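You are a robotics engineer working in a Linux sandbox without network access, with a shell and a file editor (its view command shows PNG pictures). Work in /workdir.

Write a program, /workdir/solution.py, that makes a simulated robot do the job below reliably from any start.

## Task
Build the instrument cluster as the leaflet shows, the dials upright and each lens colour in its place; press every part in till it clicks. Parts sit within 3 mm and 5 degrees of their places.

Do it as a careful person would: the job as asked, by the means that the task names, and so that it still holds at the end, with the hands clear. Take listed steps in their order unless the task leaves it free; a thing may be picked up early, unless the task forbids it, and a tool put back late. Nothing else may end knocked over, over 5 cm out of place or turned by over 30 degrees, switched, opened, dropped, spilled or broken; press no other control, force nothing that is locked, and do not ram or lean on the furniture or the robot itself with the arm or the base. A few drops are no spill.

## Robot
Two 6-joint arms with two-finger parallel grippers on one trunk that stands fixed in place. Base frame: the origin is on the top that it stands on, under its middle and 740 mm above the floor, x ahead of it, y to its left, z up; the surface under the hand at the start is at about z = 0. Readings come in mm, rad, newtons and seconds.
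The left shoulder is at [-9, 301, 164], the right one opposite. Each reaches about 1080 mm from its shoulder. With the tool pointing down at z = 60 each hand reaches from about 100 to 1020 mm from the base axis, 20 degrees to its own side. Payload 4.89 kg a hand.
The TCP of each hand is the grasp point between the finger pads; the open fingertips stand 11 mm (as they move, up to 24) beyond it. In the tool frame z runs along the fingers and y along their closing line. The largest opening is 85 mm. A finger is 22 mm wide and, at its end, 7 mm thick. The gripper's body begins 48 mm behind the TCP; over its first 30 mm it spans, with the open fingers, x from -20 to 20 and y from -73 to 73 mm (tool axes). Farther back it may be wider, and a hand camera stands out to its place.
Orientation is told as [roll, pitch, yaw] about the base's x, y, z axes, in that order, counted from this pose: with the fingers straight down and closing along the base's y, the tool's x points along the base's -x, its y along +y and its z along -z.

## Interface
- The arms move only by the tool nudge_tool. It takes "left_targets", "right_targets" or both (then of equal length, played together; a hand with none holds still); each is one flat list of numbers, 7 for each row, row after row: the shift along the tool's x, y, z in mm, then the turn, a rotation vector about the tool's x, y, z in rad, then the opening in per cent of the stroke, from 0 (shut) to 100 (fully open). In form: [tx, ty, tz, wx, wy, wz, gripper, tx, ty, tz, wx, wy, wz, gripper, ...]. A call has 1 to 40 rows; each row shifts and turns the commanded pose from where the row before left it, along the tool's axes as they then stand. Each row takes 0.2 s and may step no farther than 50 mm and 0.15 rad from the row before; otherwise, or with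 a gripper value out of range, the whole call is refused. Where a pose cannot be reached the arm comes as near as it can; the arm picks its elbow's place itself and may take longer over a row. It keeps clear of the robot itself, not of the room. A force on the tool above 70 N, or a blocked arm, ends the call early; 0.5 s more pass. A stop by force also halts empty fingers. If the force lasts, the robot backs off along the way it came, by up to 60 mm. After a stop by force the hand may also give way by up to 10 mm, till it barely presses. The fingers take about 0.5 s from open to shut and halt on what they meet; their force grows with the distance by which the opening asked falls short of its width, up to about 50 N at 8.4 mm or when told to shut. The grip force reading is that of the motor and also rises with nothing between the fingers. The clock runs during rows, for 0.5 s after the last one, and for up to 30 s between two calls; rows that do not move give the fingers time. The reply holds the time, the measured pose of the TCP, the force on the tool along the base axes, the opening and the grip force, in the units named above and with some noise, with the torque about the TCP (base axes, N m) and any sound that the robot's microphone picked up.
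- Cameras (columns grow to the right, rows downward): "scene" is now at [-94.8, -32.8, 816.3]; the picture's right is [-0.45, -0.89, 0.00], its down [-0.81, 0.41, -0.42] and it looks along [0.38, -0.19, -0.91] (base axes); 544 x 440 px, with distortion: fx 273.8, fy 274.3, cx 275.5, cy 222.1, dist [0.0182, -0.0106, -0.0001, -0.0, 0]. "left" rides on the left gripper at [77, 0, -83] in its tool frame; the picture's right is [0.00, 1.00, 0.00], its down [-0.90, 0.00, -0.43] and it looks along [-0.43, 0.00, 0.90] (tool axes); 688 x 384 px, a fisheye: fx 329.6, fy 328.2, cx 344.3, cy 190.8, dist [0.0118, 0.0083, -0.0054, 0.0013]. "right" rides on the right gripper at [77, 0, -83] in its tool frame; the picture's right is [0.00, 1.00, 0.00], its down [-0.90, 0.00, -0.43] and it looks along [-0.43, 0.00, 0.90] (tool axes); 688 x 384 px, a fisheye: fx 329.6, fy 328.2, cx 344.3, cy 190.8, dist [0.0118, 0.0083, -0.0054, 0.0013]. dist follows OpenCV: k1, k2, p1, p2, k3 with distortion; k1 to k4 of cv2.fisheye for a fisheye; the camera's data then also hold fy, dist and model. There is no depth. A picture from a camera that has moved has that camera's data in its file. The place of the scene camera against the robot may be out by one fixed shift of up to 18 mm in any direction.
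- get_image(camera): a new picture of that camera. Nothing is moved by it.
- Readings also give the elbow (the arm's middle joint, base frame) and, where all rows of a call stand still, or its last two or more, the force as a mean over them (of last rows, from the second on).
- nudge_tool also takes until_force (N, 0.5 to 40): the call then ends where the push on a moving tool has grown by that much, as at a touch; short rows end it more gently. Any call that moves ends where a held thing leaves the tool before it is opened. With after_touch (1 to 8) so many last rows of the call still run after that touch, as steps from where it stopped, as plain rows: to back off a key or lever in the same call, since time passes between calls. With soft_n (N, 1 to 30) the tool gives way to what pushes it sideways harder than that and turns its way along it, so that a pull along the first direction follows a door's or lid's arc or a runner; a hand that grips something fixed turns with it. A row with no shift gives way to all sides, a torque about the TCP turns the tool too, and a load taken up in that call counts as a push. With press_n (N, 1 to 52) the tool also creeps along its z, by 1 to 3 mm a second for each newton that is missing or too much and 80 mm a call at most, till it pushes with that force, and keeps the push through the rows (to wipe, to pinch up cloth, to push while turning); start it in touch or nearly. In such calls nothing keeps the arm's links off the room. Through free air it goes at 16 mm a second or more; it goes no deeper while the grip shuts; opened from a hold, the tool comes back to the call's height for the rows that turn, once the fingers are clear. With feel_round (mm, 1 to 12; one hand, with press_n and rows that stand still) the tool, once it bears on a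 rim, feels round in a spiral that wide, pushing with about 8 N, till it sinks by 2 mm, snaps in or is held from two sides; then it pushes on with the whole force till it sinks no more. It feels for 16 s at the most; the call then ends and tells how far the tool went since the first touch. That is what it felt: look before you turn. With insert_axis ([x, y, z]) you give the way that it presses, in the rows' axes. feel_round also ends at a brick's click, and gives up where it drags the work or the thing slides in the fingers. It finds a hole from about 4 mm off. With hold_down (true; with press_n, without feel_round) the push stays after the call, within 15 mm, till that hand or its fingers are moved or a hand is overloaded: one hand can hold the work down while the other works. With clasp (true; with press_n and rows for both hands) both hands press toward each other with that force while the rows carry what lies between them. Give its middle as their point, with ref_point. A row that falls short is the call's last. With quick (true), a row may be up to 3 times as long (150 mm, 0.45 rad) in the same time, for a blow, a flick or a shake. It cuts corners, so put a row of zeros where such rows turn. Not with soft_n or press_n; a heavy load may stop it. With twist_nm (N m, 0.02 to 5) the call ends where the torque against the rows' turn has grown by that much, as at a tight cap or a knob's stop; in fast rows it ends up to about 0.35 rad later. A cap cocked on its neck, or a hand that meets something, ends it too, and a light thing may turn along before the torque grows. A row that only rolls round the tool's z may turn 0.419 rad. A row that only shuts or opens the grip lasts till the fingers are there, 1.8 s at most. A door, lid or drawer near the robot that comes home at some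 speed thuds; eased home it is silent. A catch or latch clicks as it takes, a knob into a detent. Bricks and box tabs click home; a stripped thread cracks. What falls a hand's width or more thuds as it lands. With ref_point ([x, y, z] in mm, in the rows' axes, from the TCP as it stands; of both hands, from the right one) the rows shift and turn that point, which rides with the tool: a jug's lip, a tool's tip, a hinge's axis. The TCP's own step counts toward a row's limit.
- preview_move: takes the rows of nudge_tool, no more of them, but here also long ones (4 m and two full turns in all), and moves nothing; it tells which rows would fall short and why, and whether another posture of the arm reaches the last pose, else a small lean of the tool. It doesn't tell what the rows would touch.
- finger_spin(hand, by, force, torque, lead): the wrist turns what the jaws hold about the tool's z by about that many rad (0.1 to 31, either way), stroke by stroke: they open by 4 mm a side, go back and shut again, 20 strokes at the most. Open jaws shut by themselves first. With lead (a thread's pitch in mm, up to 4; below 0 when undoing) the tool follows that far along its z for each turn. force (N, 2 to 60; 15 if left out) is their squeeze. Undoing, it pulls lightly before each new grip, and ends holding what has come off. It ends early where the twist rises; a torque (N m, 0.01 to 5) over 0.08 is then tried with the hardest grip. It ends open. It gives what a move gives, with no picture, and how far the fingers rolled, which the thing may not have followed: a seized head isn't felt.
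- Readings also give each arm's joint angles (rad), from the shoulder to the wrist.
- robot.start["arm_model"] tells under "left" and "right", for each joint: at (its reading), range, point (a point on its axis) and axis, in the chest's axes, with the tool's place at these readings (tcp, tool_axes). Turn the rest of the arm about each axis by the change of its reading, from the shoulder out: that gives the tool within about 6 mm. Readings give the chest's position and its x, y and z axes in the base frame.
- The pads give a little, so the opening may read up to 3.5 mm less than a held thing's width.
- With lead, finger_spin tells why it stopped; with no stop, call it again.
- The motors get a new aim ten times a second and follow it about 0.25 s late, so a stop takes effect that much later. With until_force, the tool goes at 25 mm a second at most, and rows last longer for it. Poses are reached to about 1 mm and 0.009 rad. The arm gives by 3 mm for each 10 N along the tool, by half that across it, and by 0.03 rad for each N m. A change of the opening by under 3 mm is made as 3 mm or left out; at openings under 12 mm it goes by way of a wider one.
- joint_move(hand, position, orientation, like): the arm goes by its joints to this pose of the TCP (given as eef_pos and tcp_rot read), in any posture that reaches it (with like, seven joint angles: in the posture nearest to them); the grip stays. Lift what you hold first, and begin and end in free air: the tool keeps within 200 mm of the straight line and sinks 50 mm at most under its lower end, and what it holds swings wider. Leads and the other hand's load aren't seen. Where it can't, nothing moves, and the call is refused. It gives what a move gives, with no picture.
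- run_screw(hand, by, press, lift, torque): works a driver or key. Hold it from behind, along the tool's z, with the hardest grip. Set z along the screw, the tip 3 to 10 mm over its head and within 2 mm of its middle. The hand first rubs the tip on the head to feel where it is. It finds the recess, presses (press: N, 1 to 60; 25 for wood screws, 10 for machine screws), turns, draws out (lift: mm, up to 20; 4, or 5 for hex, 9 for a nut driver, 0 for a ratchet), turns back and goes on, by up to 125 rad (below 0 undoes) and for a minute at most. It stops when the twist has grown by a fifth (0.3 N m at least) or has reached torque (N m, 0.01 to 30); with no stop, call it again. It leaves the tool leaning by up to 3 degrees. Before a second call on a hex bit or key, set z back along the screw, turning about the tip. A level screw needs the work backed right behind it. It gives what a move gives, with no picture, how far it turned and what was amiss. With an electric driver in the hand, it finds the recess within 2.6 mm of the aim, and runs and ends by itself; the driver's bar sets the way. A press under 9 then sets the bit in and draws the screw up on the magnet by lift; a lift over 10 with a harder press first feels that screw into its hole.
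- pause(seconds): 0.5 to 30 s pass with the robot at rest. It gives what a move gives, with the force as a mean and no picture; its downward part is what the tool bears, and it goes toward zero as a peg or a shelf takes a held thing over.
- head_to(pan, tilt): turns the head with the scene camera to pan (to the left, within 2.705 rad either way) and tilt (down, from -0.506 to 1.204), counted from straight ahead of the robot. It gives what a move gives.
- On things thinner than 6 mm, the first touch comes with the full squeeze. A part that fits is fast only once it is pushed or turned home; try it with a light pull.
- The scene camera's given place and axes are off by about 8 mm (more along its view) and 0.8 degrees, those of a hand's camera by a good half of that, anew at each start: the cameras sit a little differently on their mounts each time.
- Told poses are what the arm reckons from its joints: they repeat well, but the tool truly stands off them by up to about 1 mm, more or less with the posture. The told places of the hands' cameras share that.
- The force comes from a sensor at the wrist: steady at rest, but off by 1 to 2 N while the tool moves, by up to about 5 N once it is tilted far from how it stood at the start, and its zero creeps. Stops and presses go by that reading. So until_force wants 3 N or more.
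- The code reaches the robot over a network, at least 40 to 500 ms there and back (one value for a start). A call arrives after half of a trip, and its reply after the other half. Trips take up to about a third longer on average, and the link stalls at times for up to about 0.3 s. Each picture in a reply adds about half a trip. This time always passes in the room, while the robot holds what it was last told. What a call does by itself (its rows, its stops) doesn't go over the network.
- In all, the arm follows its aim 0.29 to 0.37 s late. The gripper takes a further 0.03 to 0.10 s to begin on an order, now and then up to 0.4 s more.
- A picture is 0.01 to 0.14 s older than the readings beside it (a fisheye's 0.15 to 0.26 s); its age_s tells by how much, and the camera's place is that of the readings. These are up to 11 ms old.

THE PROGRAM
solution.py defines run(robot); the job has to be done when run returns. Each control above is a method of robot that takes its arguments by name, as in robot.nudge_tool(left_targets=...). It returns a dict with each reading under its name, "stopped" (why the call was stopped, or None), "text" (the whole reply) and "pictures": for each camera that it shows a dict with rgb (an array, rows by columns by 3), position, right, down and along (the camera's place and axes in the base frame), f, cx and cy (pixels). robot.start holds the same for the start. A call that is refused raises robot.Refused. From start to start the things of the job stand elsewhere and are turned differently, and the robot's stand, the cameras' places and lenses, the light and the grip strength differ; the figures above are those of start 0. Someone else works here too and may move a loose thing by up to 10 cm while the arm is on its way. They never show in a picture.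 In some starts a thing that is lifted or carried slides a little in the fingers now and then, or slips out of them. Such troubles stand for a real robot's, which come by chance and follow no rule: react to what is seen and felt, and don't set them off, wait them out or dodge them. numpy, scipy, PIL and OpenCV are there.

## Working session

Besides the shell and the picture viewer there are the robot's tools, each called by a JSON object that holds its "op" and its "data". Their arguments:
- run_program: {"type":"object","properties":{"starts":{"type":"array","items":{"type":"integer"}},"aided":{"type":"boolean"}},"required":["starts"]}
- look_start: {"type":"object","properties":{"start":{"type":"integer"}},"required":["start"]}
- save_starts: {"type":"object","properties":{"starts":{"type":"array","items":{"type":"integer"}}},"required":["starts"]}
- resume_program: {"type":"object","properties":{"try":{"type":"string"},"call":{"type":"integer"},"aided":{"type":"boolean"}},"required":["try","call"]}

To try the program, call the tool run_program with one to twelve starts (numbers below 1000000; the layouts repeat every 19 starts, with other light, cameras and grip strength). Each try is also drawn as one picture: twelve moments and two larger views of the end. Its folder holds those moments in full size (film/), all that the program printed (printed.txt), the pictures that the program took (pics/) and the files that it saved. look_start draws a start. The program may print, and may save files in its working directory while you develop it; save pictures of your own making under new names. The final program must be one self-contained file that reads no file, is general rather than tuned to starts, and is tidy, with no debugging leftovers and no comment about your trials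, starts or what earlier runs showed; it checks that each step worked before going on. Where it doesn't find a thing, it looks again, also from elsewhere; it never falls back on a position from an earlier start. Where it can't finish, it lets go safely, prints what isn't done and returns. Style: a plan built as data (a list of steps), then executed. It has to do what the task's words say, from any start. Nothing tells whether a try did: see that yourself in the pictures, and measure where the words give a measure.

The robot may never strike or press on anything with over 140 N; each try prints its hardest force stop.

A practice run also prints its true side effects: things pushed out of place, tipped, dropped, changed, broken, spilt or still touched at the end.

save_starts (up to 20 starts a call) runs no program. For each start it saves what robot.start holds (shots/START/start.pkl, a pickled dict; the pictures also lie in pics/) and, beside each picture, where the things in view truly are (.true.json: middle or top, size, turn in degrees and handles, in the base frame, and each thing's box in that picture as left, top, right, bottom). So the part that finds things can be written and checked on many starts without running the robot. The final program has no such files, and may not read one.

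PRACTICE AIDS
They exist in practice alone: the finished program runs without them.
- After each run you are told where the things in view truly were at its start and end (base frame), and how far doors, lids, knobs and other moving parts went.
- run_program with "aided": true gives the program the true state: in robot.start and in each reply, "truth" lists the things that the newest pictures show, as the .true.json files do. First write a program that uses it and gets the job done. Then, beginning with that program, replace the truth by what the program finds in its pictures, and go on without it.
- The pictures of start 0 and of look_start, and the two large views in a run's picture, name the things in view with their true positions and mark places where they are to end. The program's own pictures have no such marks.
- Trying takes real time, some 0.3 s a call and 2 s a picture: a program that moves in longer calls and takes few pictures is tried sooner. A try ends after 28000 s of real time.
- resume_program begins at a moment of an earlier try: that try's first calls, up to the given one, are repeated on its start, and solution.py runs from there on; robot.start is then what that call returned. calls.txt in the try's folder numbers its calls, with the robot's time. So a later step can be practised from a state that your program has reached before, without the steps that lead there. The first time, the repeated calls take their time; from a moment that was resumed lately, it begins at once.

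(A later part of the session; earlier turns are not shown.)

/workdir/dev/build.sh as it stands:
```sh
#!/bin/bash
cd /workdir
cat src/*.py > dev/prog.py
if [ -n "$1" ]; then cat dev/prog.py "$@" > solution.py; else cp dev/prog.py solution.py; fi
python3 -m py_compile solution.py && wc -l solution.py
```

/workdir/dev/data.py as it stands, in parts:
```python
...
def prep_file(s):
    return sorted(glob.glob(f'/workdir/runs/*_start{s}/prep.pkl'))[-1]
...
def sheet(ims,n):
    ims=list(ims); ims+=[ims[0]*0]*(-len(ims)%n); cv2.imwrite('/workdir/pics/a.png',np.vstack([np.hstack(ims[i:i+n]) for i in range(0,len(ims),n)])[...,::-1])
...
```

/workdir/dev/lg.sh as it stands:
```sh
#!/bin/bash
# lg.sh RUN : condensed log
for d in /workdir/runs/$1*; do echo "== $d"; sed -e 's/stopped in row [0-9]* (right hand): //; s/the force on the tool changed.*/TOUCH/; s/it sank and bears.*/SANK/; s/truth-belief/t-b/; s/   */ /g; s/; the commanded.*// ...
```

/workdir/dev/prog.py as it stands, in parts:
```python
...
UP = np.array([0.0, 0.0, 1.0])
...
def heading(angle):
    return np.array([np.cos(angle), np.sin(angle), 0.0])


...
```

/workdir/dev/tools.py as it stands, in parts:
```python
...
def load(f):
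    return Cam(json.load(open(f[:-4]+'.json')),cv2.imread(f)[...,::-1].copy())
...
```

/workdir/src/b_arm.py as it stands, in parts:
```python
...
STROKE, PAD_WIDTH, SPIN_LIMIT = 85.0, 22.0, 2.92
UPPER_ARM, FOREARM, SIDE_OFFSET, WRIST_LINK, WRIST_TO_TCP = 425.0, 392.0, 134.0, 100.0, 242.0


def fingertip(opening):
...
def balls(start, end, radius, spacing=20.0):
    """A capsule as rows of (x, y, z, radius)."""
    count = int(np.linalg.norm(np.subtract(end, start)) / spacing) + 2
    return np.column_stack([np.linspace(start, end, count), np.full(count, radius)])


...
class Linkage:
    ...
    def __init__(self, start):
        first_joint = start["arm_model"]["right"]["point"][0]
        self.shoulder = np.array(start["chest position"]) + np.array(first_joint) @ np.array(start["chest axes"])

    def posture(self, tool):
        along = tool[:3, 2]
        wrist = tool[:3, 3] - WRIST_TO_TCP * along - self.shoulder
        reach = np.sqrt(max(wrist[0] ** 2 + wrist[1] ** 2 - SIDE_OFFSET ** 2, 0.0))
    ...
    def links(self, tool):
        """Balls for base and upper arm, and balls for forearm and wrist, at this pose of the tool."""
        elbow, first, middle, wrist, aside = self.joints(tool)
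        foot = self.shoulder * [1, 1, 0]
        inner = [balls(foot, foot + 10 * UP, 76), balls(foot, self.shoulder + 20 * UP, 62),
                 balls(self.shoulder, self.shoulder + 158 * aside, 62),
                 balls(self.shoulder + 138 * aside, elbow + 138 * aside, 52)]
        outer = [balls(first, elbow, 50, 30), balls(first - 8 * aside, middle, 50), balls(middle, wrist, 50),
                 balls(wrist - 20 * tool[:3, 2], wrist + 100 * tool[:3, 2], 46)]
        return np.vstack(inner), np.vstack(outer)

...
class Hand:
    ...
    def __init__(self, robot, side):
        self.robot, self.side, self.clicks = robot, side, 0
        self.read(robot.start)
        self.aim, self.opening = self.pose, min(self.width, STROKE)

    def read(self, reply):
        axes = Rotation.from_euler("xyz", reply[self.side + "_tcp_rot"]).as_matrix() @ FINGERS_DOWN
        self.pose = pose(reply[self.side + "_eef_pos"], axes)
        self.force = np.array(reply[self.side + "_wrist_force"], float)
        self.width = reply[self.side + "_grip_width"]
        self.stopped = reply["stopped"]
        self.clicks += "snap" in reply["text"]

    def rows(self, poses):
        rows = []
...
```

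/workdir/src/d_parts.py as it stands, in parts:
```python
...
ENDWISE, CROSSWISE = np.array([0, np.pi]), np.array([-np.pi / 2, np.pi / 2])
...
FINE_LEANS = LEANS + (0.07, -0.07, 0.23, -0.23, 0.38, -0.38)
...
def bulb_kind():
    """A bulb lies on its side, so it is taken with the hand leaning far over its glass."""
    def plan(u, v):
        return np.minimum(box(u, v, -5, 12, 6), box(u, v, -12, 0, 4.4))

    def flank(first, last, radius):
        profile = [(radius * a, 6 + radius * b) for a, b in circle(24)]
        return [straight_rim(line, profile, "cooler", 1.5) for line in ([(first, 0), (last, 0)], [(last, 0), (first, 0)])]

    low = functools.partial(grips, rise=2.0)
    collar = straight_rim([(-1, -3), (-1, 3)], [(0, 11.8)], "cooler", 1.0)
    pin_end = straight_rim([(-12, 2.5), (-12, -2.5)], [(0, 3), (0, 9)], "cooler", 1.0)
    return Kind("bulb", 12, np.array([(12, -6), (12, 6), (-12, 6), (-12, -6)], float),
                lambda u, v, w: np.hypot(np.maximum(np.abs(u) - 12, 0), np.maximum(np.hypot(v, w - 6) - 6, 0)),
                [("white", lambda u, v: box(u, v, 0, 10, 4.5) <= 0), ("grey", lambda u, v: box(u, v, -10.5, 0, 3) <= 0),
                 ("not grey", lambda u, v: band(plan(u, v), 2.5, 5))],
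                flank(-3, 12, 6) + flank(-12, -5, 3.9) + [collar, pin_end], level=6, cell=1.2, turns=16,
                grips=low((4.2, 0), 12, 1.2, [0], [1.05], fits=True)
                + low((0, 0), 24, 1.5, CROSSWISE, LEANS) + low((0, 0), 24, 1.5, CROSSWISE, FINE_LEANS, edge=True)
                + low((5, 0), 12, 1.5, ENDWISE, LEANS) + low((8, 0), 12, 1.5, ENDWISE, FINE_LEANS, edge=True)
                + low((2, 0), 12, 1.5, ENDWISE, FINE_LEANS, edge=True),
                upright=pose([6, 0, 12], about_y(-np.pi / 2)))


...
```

```bash
cd /workdir && dev/lg.sh 022_start60 | head -120; dev/lg.sh 022_start61 | head -40
```

```text
== /workdir/runs/022_start60
 1 3 SURVEY
 74 105 STEP bulb socket 5
 78 132 take at [ 431.4 -140.2 0.6] az-6 lean0.00 w12 fit0 edge0 room5.0 free30 score 0.85
 85 143 gripped t-b [-0.4 0.3 -0.6] z [0.0, 12.0] yaw -67.0 bel -7 w 12.1
 88 151 {'until_force': 5} [ 460.1 -145.7 26.2] F [1. 0. 0.] w 12.1 [] TOUCH
 88 151 lowered at [ 460. -140. 0.6] az-89 lean0.00 w12 fit0 edge0 room5.0 free30 miss [ 0.1 -0.5 0.1]
 89 151 lowered t-b [ 0.9 0.5 -0.7] z [0.0, 12.0] yaw -180.0 bel -90 w 12.1
 89 151 release miss [ 0.1 -0.5 0.1] F [1. 0. 0.]
 92 155 released t-b [ 1. 0. -0.6] z [0.0, 12.0] yaw -90.0 bel -90 w 23.1
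 96 161 take at [ 460. -140.5 0.6] az-88 lean1.05 w12 fit1 edge0 room4.9 free30 score 0.82
 103 172 gripped t-b [ 0.1 0.5 -0.7] z [0.0, 12.0] yaw -122.0 bel -89 w 12.1
 110 186 {'until_force': 5} [ 315.8 -303.5 54.7] F [ 2. -2. -0.] w 12.1 [] TOUCH
 110 186 lowered at [ 303.6 -324. 32.6] az-119 lean1.05 w12 fit1 edge0 room4.1 free30 miss [0.8 0.3 1.3]
 111 186 lowered t-b [-0.4 -0.5 -0.9] z [21.0, 45.0] yaw 60.0 bel 4 w 12.1
 112 205 {'press_n': 42, 'feel_round': 4} [ 314.2 -302.6 54.1] F [ 1. -1. 8.] w 12.1 [] 
 113 208 {'press_n': 42} [ 315.1 -302.2 51. ] F [-6. 1. 41.] w 12.4 ['heard: snap'] 
 114 210 release miss [ 0.7 0.3 -1.7] F [ 1. -6. 10.]
 117 213 released t-b [ 0.4 -0.2 -0.6] z [20.0, 44.0] yaw 60.0 bel -120 w 22.8
 117 213 STEP bulb socket 4
 121 222 take at [ 181.3 -126.1 0.6] az10 lean1.05 w12 fit1 edge0 room4.8 free30 score 0.90
 127 232 gripped t-b [-0.3 0.2 -0.6] z [0.0, 12.0] yaw -74.0 bel 10 w 12.1
 131 243 {'until_force': 5} [ 314.6 -272.2 53.9] F [ 2. -1. -1.] w 12.1 [] TOUCH
 131 243 lowered at [ 303.6 -292. 32.6] az-119 lean1.05 w12 fit1 edge0 room3.5 free30 miss [0.1 0.2 0.8]
 132 243 lowered t-b [ 0.4 -0.5 -0.4] z [21.0, 45.0] yaw 61.0 bel 179 w 12.1
 133 252 {'press_n': 42, 'feel_round': 4} [ 315.9 -271. 50.8] F [ 1. -3. 0.] w 12.1 ['heard: snap'] SANK
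 134 253 release miss [ 0.1 0.2 -0.3] F [ 1. -2. -2.]
 137 256 released t-b [ 0.5 -0.2 -0.6] z [20.0, 44.0] yaw 59.0 bel -120 w 22.8
 137 256 STEP bulb socket 3
 141 266 take at [ 312. -121.2 0.6] az28 lean0.00 w12 fit0 edge0 room5.0 free30 score 0.84
 146 274 gripped t-b [ 1.1 -0. -0.6] z [0.0, 12.0] yaw -9.0 bel 28 w 12.1
 152 284 {'until_force': 5} [244. -77.5 26.1] F [0. 0. 1.] w 12.1 [] TOUCH
 152 284 lowered at [240. -80. 0.6] az30 lean0.00 w12 fit0 edge0 room5.0 free30 miss [-0.1 0.2 0. ]
 153 284 lowered t-b [ 1.1 0.8 -0.6] z [0.0, 12.0] yaw -75.0 bel 30 w 12.1
 153 284 release miss [-0.1 0.2 0. ] F [0. 0. 1.]
 156 288 released t-b [ 1. 1. -0.6] z [0.0, 12.0] yaw 30.0 bel 30 w 23.1
 160 294 take at [240.7 -79.2 0.6] az29 lean1.05 w12 fit1 edge0 room5.0 free30 score 0.96
 170 310 gripped t-b [ 0.1 -0.5 -0.6] z [0.0, 12.0] yaw 84.0 bel 29 w 12.1
 175 323 {'until_force': 5} [ 315.7 -239.2 54.4] F [ 1. -2. 0.] w 12.1 [] TOUCH
 175 323 lowered at [ 303.5 -260. 32.6] az-120 lean1.05 w12 fit1 edge0 room3.7 free30 miss [0.2 0.3 1. ]
 176 323 lowered t-b [ 0.3 -0.5 -0.7] z [21.0, 45.0] yaw 60.0 bel 127 w 12.1
 177 332 {'press_n': 42, 'feel_round': 4} [ 316.8 -238.1 51.3] F [ 2. -2. 0.] w 12.1 ['heard: snap'] SANK
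 178 333 release miss [0.2 0. 0.1] F [ 1. -3. -1.]
 181 336 released t-b [ 0.5 -0.2 -0.6] z [20.0, 44.0] yaw 59.0 bel -120 w 22.8
 181 336 STEP bulb socket 2
 185 346 take at [ 270.8 -220.4 0.6] az35 lean0.00 w12 fit0 edge1 room4.0 free30 score 0.83
 190 355 gripped t-b [ 0.4 0.1 -0.6] z [0.0, 12.0] yaw -50.0 bel -144 w 12.1
 195 366 {'until_force': 5} [235.1 -71.4 26.3] F [0. 0. 0.] w 12.1 [] TOUCH
 195 366 lowered at [240. -80. 0.6] az-60 lean0.00 w12 fit0 edge0 room5.0 free30 miss [-0.2 0.4 -0.1]
 196 366 lowered t-b [ 0.1 0.6 -0.5] z [0.0, 12.0] yaw -151.0 bel 120 w 12.1
 196 366 release miss [-0.2 0.4 -0.1] F [0. 0. 0.]
 199 370 released t-b [ 0. 1. -0.6] z [0.0, 12.0] yaw 120.0 bel 120 w 23.1
 204 384 take at [239.5 -79.5 0.6] az-240 lean1.05 w12 fit1 edge0 room5.0 free30 score 0.96
 210 393 gripped t-b [ 0.7 -0.3 -0.6] z [0.0, 12.0] yaw -159.0 bel 120 w 12.1
 216 413 {'until_force': 5} [ 315.4 -207.5 53.9] F [ 2. -1. 0.] w 12.1 [] TOUCH
 216 413 lowered at [ 303.5 -228. 32.6] az-120 lean1.05 w12 fit1 edge0 room3.2 free30 miss [0.6 0.3 0.9]
 217 413 lowered t-b [-0. -0.5 -0.5] z [21.0, 46.0] yaw 60.0 bel 126 w 12.1
 218 423 {'press_n': 42, 'feel_round': 4} [ 316.6 -205.7 49.2] F [ 2. -2. 0.] w 12.1 ['heard: snap'] SANK
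 219 424 release miss [ 0.1 -0.2 -0.1] F [ 2. -2. -1.]
 222 428 released t-b [ 0.6 -0.2 -0.6] z [20.0, 44.0] yaw 59.0 bel -120 w 22.8
 222 428 STEP bulb socket 1
 226 437 take at [ 271.4 -266. 0.6] az9 lean0.00 w12 fit0 edge0 room5.0 free28 score 0.87
 233 448 gripped t-b [ 0.6 -0.1 -0.6] z [0.0, 12.0] yaw 83.0 bel -171 w 12.1
 239 462 {'until_force': 5} [ 182.6 -103.7 26.6] F [0. 0. 1.] w 12.1 [] TOUCH
 239 462 lowered at [ 180. -100. 0.6] az-240 lean0.00 w12 fit0 edge0 room5.0 free30 miss [ 0.1 0.8 -0.1]
 240 462 lowered t-b [-0.1 0.2 -0.6] z [0.0, 12.0] yaw -149.0 bel -60 w 12.1
 240 462 release miss [ 0.1 0.8 -0.1] F [0. 0. 1.]
 243 466 released t-b [ 0. 1. -0.6] z [0.0, 12.0] yaw -60.0 bel -60 w 23.1
 247 477 take at [179.9 -99.1 0.6] az-59 lean1.05 w12 fit1 edge0 room5.0 free30 score 0.87
 256 491 gripped t-b [-0.3 -0.1 -0.6] z [0.0, 12.0] yaw -10.0 bel -59 w 12.1
 259 502 {'until_force': 5} [ 321.7 -199.8 54.4] F [ 1. -0. 1.] w 12.1 [] TOUCH
 259 502 lowered at [ 301.2 -187.8 32.6] az-210 lean1.05 w12 fit1 edge0 room2.0 free30 miss [ 0.5 -0.2 0.8]
 260 502 lowered t-b [ 0.1 0. -0.4] z [21.0, 45.0] yaw -30.0 bel -77 w 12.1
 261 511 {'press_n': 42, 'feel_round': 4} [ 322.6 -200. 52. ] F [0. 0. 2.] w 12.1 ['heard: snap'] SANK
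 262 513 release miss [ 0.3 0.1 -0.1] F [ 0. -0. 0.]
 265 516 released t-b [ 0.6 -0.2 -0.6] z [20.0, 44.0] yaw -31.0 bel 150 w 15.6
 265 516 STEP speedometer the left well
 269 525 take at [227.8 45.5 0.6] az57 lean0.00 w55 fit1 edge0 room5.0 free30 score 0.97
 280 543 gripped t-b [ 2.3 1.4 -0.6] z [0.0, 26.0] yaw -71.0 bel 20 w 55.6
 285 552 {'until_force': 5} [ 353.7 -219.6 60.6] F [ 0. -0. 1.] w 55.6 [] TOUCH
 285 552 lowered at [ 353.4 -219.7 16.1] az37 lean0.00 w55 fit1 edge0 room5.0 free30 miss [0.3 0.1 9.9]
 286 552 lowered t-b [ 3.4 -0.3 -0. ] z [25.0, 52.0] yaw -90.0 bel 0 w 55.6
 287 561 {'press_n': 48, 'feel_round': 4} [ 353.3 -220. 49.4] F [1. 0. 2.] w 55.6 ['heard: snap'] SANK
 288 562 release miss [-1.4 -1. -1.3] F [1. 0. 0.]
 291 566 released t-b [ 2.6 -0.3 -0.1] z [16.0, 42.0] yaw -92.0 bel 0 w 66.5
 291 566 STEP fuel gauge the right well
 295 571 take at [410.5 -64.9 0.6] az25 lean0.00 w45 fit1 edge0 room5.0 free30 score 0.97
 300 580 gripped t-b [ 2.5 0.8 -0.6] z [0.0, 26.0] yaw -79.0 bel 13 w 46.1
 303 586 {'until_force': 5} [ 353.5 -297.1 54.2] F [ 1. -0. 1.] w 46.1 [] TOUCH
 303 586 lowered at [ 353.6 -296.7 16.1] az12 lean0.00 w45 fit1 edge0 room5.0 free30 miss [ 0.2 -0.5 2.3]
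 304 586 lowered t-b [ 2.3 0.2 -0.4] z [17.0, 44.0] yaw -91.0 bel 0 w 46.1
 305 596 {'press_n': 48, 'feel_round': 4} [ 353.3 -296.8 53. ] F [1. 0. 2.] w 46.1 ['heard: snap'] SANK
 306 597 release miss [0.6 0.1 1.1] F [1. 0. 0.]
 309 600 released t-b [ 2.4 -0.3 -0.1] z [16.0, 42.0] yaw -90.0 bel 0 w 56.4
 309 600 STEP cover the housing
 313 608 take at [ 225.5 -468.6 0.6] az-63 lean0.15 w25 fit0 edge0 room5.0 free30 score 0.79
 318 619 RECOVER
 323 625 take at [ 227.5 -469.9 0.6] az-62 lean0.15 w25 fit0 edge0 room5.0 free30 score 0.78
 331 640 RECOVER
 336 646 take at [ 229.6 -471.7 0.6] az-60 lean0.15 w25 fit0 edge0 room5.0 free30 score 0.78
 346 665 RECOVER
 351 671 take at [ 231.6 -473.7 0.6] az-58 lean0.15 w25 fit0 edge0 room5.0 free30 score 0.78
 356 682 RECOVER
 361 688 take at [ 234.3 -475.7 0.6] az-56 lean0.15 w25 fit0 edge0 room5.0 free30 score 0.80
 369 703 RECOVER
 374 709 take at [ 236.6 -476. 0.6] az-55 lean0.15 w25 fit0 edge0 room5.0 free30 score 0.80
 380 722 RECOVER
 385 728 take at [ 238.9 -478.1 0.6] az-53 lean0.00 w25 fit0 edge0 room5.0 free28 score 0.68
 395 747 RECOVER
 400 753 take at [ 240.2 -477.9 0.6] az-52 lean0.00 w25 fit0 edge0 room5.0 free30 score 0.68
 405 765 RECOVER
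== /workdir/runs/022_start61
 1 3 SURVEY
 74 103 STEP bulb socket 5
 78 133 take at [ 439.5 -194.3 1.3] az52 lean0.00 w24 fit0 edge0 room5.0 free30 score 0.97
 84 142 gripped t-b [-0.6 0.4 -1.3] z [0.0, 12.0] yaw 53.0 bel 143 w 24.0
 93 156 lowered at [ 440. -160. 1.3] az30 lean0.00 w24 fit0 edge0 room5.0 free30 miss [ 0.5 -0.4 0. ]
 94 156 lowered t-b [-0.5 0.4 -1.3] z [0.0, 12.0] yaw 38.0 bel 120 w 24.0
 94 156 release miss [ 0.5 -0.4 0. ] F [ 0. -1. 4.]
 97 160 released t-b [ 0. 0. -1.3] z [0.0, 12.0] yaw 120.0 bel 120 w 34.8
 101 168 take at [ 187.9 -105.8 1.3] az-263 lean1.05 w12 fit1 edge0 room5.0 free30 score 0.97
 107 177 gripped t-b [-0.7 -2.2 -1.3] z [0.0, 12.0] yaw 46.0 bel 97 w 12.0
 112 194 {'until_force': 5} [ 316.7 -303.6 56.6] F [ 0. 1. -1.] w 12.0 [] TOUCH
 112 194 lowered at [ 305. -324.3 33.3] az-119 lean1.05 w12 fit1 edge0 room4.4 free30 miss [0.4 1.1 2.8]
 113 194 lowered t-b [-1.5 -1. -1.1] z [23.0, 47.0] yaw 60.0 bel 139 w 12.0
 114 202 {'press_n': 42, 'feel_round': 4} [ 317.2 -302.2 51.5] F [-0. 1. -2.] w 12.0 ['heard: snap'] SANK
 115 203 release miss [0.6 0.4 0.1] F [-1. -0. -2.]
 118 206 released t-b [-1. 0.1 -1.3] z [20.0, 44.0] yaw 61.0 bel -120 w 22.8
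 118 206 STEP bulb socket 4
 122 216 take at [ 440.7 -159.1 1.3] az-239 lean1.05 w12 fit1 edge0 room5.0 free30 score 0.97
 129 227 gripped t-b [-0.7 -0.9 -1.3] z [0.0, 13.0] yaw -47.0 bel 121 w 12.0
 134 241 {'until_force': 5} [ 317.3 -271.5 54.7] F [-0. 2. 0.] w 12.0 [] TOUCH
 134 241 lowered at [ 305. -292.3 33.3] az-119 lean1.05 w12 fit1 edge0 room3.6 free30 miss [0.7 0.7 0.9]
 135 241 lowered t-b [-1.7 -0.6 -1.2] z [21.0, 45.0] yaw 60.0 bel -20 w 12.0
 136 248 {'press_n': 42, 'feel_round': 4} [ 317.2 -270.4 51.6] F [ 0. 0. -0.] w 12.0 ['heard: snap'] SANK
 137 249 release miss [-0.1 0.1 -0. ] F [-1. 0. -1.]
 140 252 released t-b [-1. 0.1 -1.3] z [20.0, 44.0] yaw 60.0 bel -120 w 22.8
 140 252 STEP bulb socket 3
 144 260 take at [ 472.6 -342.4 1.3] az-92 lean1.05 w12 fit1 edge0 room5.0 free30 score 1.00
 149 267 gripped t-b [-0.7 1.4 -1.3] z [0.0, 12.0] yaw -52.0 bel -92 w 12.0
 152 276 {'until_force': 5} [ 317. -240.6 61.6] F [-0. 1. -1.] w 12.0 [] TOUCH
 152 276 lowered at [ 305.1 -260.3 33.3] az-120 lean1.05 w12 fit1 edge0 room4.2 free30 miss [ 0.4 -0.1 7.5]
 153 276 lowered t-b [-1.4 -0.8 -1.8] z [27.0, 51.0] yaw 60.0 bel -73 w 12.0
 154 280 {'press_n': 42, 'feel_round': 4} [ 318.2 -237.4 52.4] F [-0. 1. -1.] w 12.0 ['heard: snap'] SANK
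 155 281 release miss [0.3 1.2 1. ] F [-0. 1. -2.]
 158 284 released t-b [-1.1 0.1 -1.3] z [20.0, 44.0] yaw 59.0 bel -120 w 22.8
 158 284 STEP bulb socket 2
 162 293 take at [ 155. -270.2 1.3] az38 lean0.45 w12 fit0 edge0 room5.0 free30 score 1.00
 171 306 gripped t-b [-0.7 0.8 -1.3] z [0.0, 12.0] yaw 128.0 bel -142 w 12.0
 180 322 {'until_force': 5} [181. -99.7 29.7] F [0. 1. 0.] w 12.0 [] TOUCH
 180 322 lowered at [ 180. -100. 1.3] az-240 lean0.45 w12 fit0 edge0 room5.0 free30 miss [1. 0.7 0.2]
```

View /workdir/start0/pics/000_scene.png

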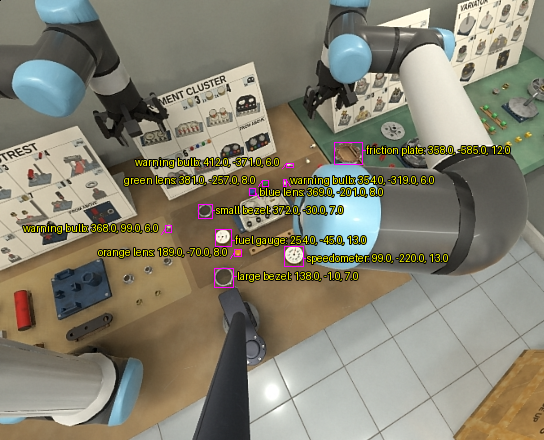

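```bash
cd /workdir && python3 - <<'P'
import re
def sub(f,a,b,n=1):
    s=open(f).read(); assert s.count(a)>=1,(f,a); open(f,'w').write(s.replace(a,b,n))
# base overhang
sub('src/b_arm.py','''UPPER_ARM, FOREARM, SIDE_OFFSET, WRIST_LINK, WRIST_TO_TCP = 425.0, 392.0, 134.0, 100.0, 242.0
''','''UPPER_ARM, FOREARM, SIDE_OFFSET, WRIST_LINK, WRIST_TO_TCP = 425.0, 392.0, 134.0, 100.0, 242.0
BASE_OVERHANG = 100.0
''')
sub('src/b_arm.py','''        self.shoulder = np.array(start["chest position"]) + np.array(first_joint) @ np.array(start["chest axes"])
''','''        self.shoulder = np.array(start["chest position"]) + np.array(first_joint) @ np.array(start["chest axes"])
        foot = self.shoulder * [1, 1, 0]
        collar = [[*(foot + (BASE_OVERHANG - 22) * heading(angle) + 52 * UP), 22] for angle in np.radians(range(0, 360, 12))]
        self.base = np.vstack([balls(foot, foot + 10 * UP, 76), collar, balls(foot, self.shoulder + 20 * UP, 62)])
''')
sub('src/b_arm.py','''        foot = self.shoulder * [1, 1, 0]
        inner = [balls(foot, foot + 10 * UP, 76), balls(foot, self.shoulder + 20 * UP, 62),
                 balls(self.shoulder, self.shoulder + 158 * aside, 62),
''','''        inner = [self.base, balls(self.shoulder, self.shoulder + 158 * aside, 62),
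''')
sub('src/b_arm.py','''        self.robot, self.side, self.clicks = robot, side, 0
''','''        self.robot, self.side, self.clicks, self.pops = robot, side, 0, 0
''')
sub('src/b_arm.py','''        self.clicks += "snap" in reply["text"]
''','''        self.clicks += "snap" in reply["text"]
        self.pops += "pop" in reply["text"]
''')
sub('src/d_parts.py','''                + low((2, 0), 12, 1.5, ENDWISE, FINE_LEANS, edge=True),
''','''                + low((2, 0), 12, 1.5, ENDWISE, FINE_LEANS, edge=True) + low((-9, 0), 9, 1.5, ENDWISE, FINE_LEANS, edge=True),
''')
P
dev/build.sh && cd dev && time python3 d1.py 38 39 40 41 42 43 44 45 46 47 48 49 50 51 52 53 54 55 56; grep -h -o "heard[^']*" ../runs/02*/log.txt | sort | uniq -c; cat ../runs/022_start61/printed.txt | head -20; ls ../runs/022_start61
```

```text
1220 solution.py
39 5 bul bulF bulF bulF bulFF spe fue covF lar sma ora gre(s1.0) blu red ora
38 6 bulF bulF bulF bulF bulF spe fue covF lar sma ora gre(s1.0) blu red oraF
40 6 bulF bul bulF bul bulF spe fue covF lar sma ora gre(s1.0) blu red ora
41 6 bulF bul bulF bulF bulF spe fue covF lar sma ora gre(s1.0) blu red ora
42 5 bul bulF bul bulF bul spe fue cov lar sma ora greF(s1.0) blu red ora
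43 5 bul bulF(r0.2) bul bulF bulF spe fue cov lar sma ora gre(s1.0) blu red ora
44 5 bulF bul bulF bulF bulF spe fue covF lar sma ora gre(s1.0) blu redF ora
45 7 bulF bulF bul bulF bulF spe fue cov lar sma ora gre!NOTAKE[153, -384] blu redF ora
46 5 bulF bulF bulF(r1.4) bul bulF spe fue covF lar sma ora gre(s1.0) blu red ora
47 5 bulF bul bulF bul bulF spe fue covF lar sma ora gre(s1.0) blu red ora
48 6 bul bulF bulF bulF bulF spe fue covF lar sma ora greF(s1.0) blu red ora
49 8 bulF bul bulF bulF bulF spe fue covF lar sma ora gre(s1.0) blu redF ora
50 7 bulF bulF bul bulF bulF spe fueF covF lar sma ora gre(s1.0) blu redF ora
51 6 bulF bulF bulF bulF bulF spe fue cov lar sma ora greF(s1.0) blu red ora
52 6 bulF(r1.7) bulF bulF bulF bulF spe fue covF larF smaF ora gre(s1.0) blu red ora
53 6 bulF bulF bulF bulF bulF spe fue covF lar sma ora gre(s1.0) blu red ora
54 7 bulF bulF bulF bulF bulF spe fue covF lar sma ora greF(s1.0) blu red ora
55 6 bulF bulF bulF bulF bulF spe fue cov lar sma ora gre(s1.0) blu redF ora
56 6 bul bulF bulF bul bulF spe fue covF larF sma ora gre(s1.0) blu red ora
      1 heard: pop
     33 heard: snap
bulb: stopped in row 22 (right hand): the held thing left the tool; the commanded pose is now the measured one
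bulb: it is never where it was seen
bulb: it is never where it was seen
bulb: it is never where it was seen
bulb: it is never where it was seen
bulb: it is never where it was seen
bulb: it is never where it was seen
bulb: it is never where it was seen
bulb: it is never where it was seen
calls 1177 clock 2072.6 cpu 438
Traceback (most recent call last):
  File "solution.py", line 1269, in run
    try: main(A)
         ~~~~^^^
  File "solution.py", line 1279, in main
    for step in PLAN[first:DEV.get('last')]: A.carry_out(step)
calls.txt
film
film.png
log.txt
pics
printed.txt
rec.pkl
solution.py
states.pkl
real	1m5.396s
user	2m4.710s
sys	0m1.603s
```

```bash
cd /workdir && dev/lg.sh 024 | tail -30; dev/lg.sh 025 | tail -30; cd dev && cat > /tmp/v.py <<'P'
from data import *
o=pickle.load(open(prep_file(45),'rb'))
ims=[o[k][1]['rgb'] for k in (5,6,7,8)]
sheet(ims,2)
P
PYTHONPATH=. python3 /tmp/v.py
```

```text
== /workdir/runs/024_start60
 313 609 take at [ 225.2 -468.9 0.6] az-67 lean0.15 w22 fit0 edge0 room5.0 free30 score 0.82
 319 619 gripped t-b [ 0.3 -2.3 -0.6] z [0.0, 40.0] yaw -153.0 bel -64 w 21.9
== /workdir/runs/025_start60
 313 609 take at [ 225.2 -468.9 0.6] az-67 lean0.15 w22 fit0 edge0 room5.0 free30 score 0.83
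 320 620 gripped t-b [ 0.9 -3.1 0.4] z [0.0, 41.0] yaw -153.0 bel -64 w 21.9
 324 631 {'until_force': 3} [ 287.3 -452.7 42.5] F [ 1. -1. -1.] w 21.9 [] TOUCH
 327 638 {'until_force': 3} [ 303.1 -461.5 48.5] F [ 1. 0. -1.] w 21.9 [] TOUCH
 330 645 {'until_force': 3} [ 304.2 -461.4 56.4] F [ 1. -1. -1.] w 21.9 [] TOUCH
 333 652 {'until_force': 3} [ 305.3 -461.7 70.7] F [ 1. -0. -1.] w 21.9 [] TOUCH
 336 658 {'until_force': 3} [ 303.6 -461.3 90.9] F [ 0. -0. -1.] w 21.9 [] TOUCH
 339 666 {'until_force': 3} [ 292.9 -455.3 115.5] F [ 2. -0. -1.] w 21.9 [] TOUCH
 343 677 {'until_force': 3} [ 291.5 -396.9 115.8] F [ 1. 0. -0.] w 21.9 [] TOUCH
 346 683 {'until_force': 3} [ 321.3 -397.6 81.3] F [ 2. 0. -1.] w 21.9 [] TOUCH
 349 689 {'until_force': 3} [ 320.7 -396.9 55.5] F [ 2. 0. -1.] w 21.9 [] TOUCH
 352 694 {'until_force': 3} [ 337.2 -398.4 47. ] F [-0. -1. 3.] w 21.9 [] TOUCHTraceback (most recent call last):
  File "/tmp/v.py", line 1, in <module>
    from data import *
  File "/workdir/dev/data.py", line 2, in <module>
    from prog import *
  File "/workdir/dev/prog.py", line 7, in <module>
    import cv2
ModuleNotFoundError: No module named 'cv2'
```

View /workdir/pics/a.png

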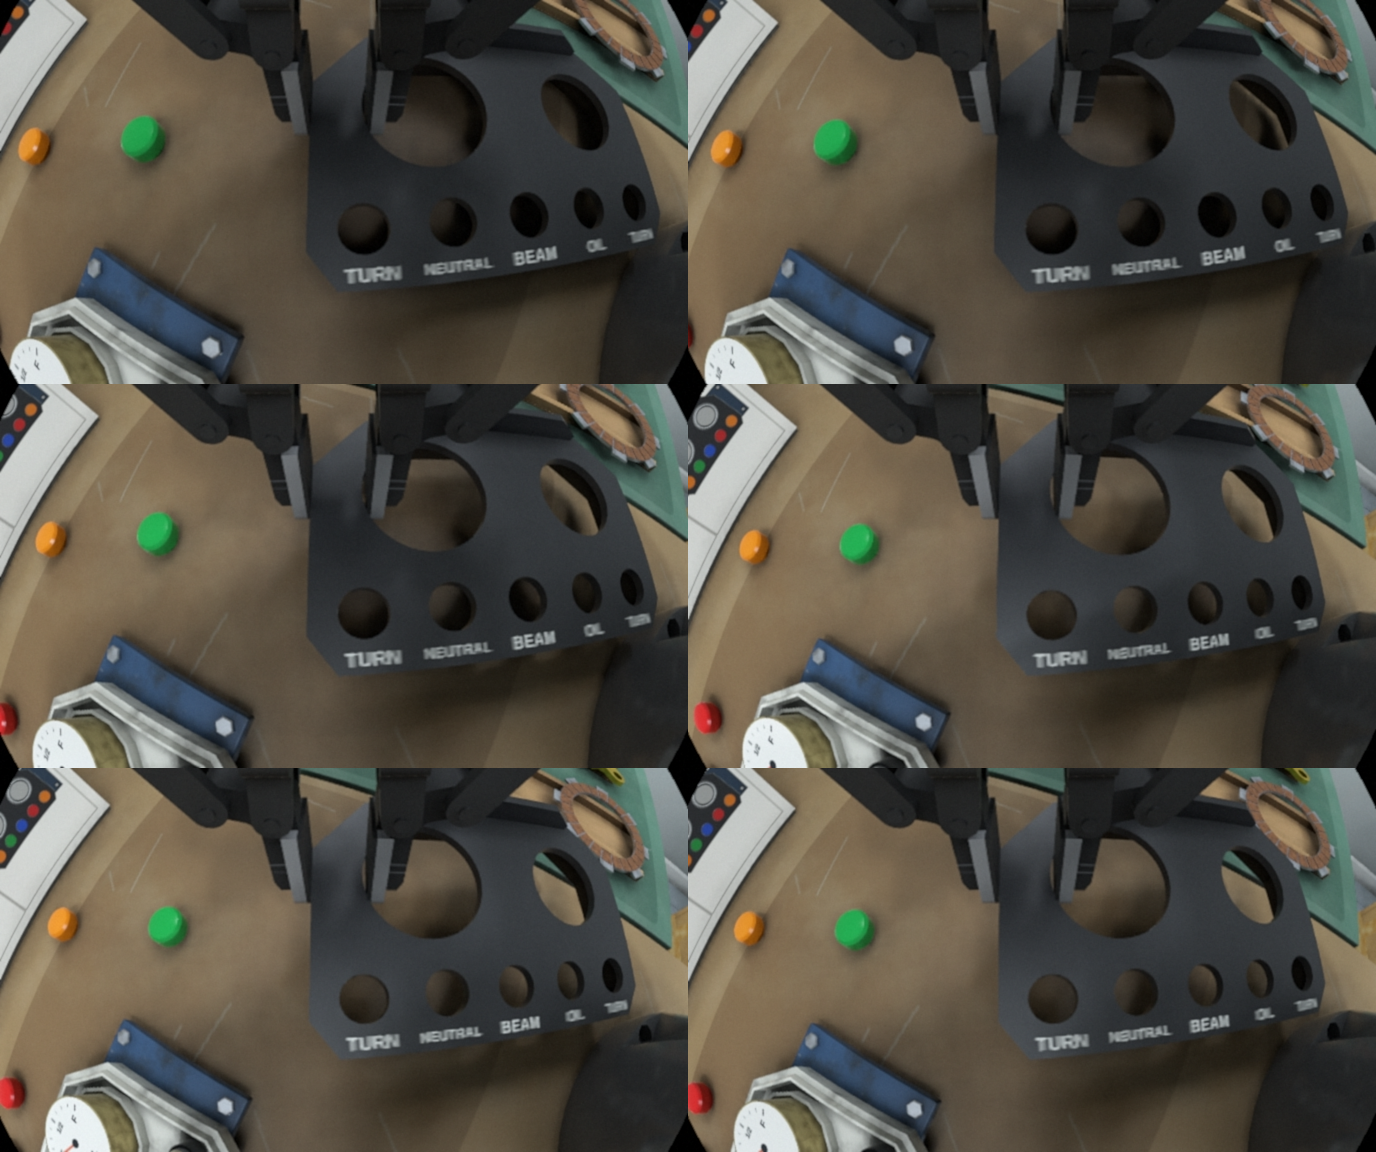

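```bash
cd /workdir/dev && cp /tmp/v.py v.py && python3 v.py; cat /tmp/probe*.py 2>/dev/null | head -60; cat ../runs/025_start60/printed.txt | head -30
```

```text
2 [ 66.3 -30.5   3.6] 73.0 [ 1.3 -0.6 -0.6] : the force on the tool changed by as mu
8 [ 82.1 -39.6   9.9] 91.1 [ 0.7  0.  -0.6] : the force on the tool changed by as mu
15 [ 83.3 -38.6  17.3] 91.8 [ 0.6 -0.8 -0.9] : the force on the tool changed by as mu
30 [ 84.1 -38.   32.9] 92.3 [ 0.6 -0.5 -0.8] : the force on the tool changed by as mu
50 [ 82.8 -38.8  51.3] 91.4 [ 0.5 -0.5 -1.2] : the force on the tool changed by as mu
75 [ 71.8 -31.6  77.4] 78.4 [ 1.8 -0.2 -0.9] : the force on the tool changed by as mu
75 [67.5  9.7 77.1] 68.2 [ 1.3  0.  -0.4] : the force on the tool changed by as mu
40 [97.2  9.2 42.8] 97.6 [ 1.9  0.3 -0.8] : the force on the tool changed by as mu
15 [96.6  9.5 17. ] 97.1 [ 2.1  0.  -0.8] : the force on the tool changed by as mu
4 [112.9   7.7   9.5] 113.2 [-0.5 -1.4  2.7]  the force on the tool changed by as muc
calls 353 clock 695.0 cpu 2
```

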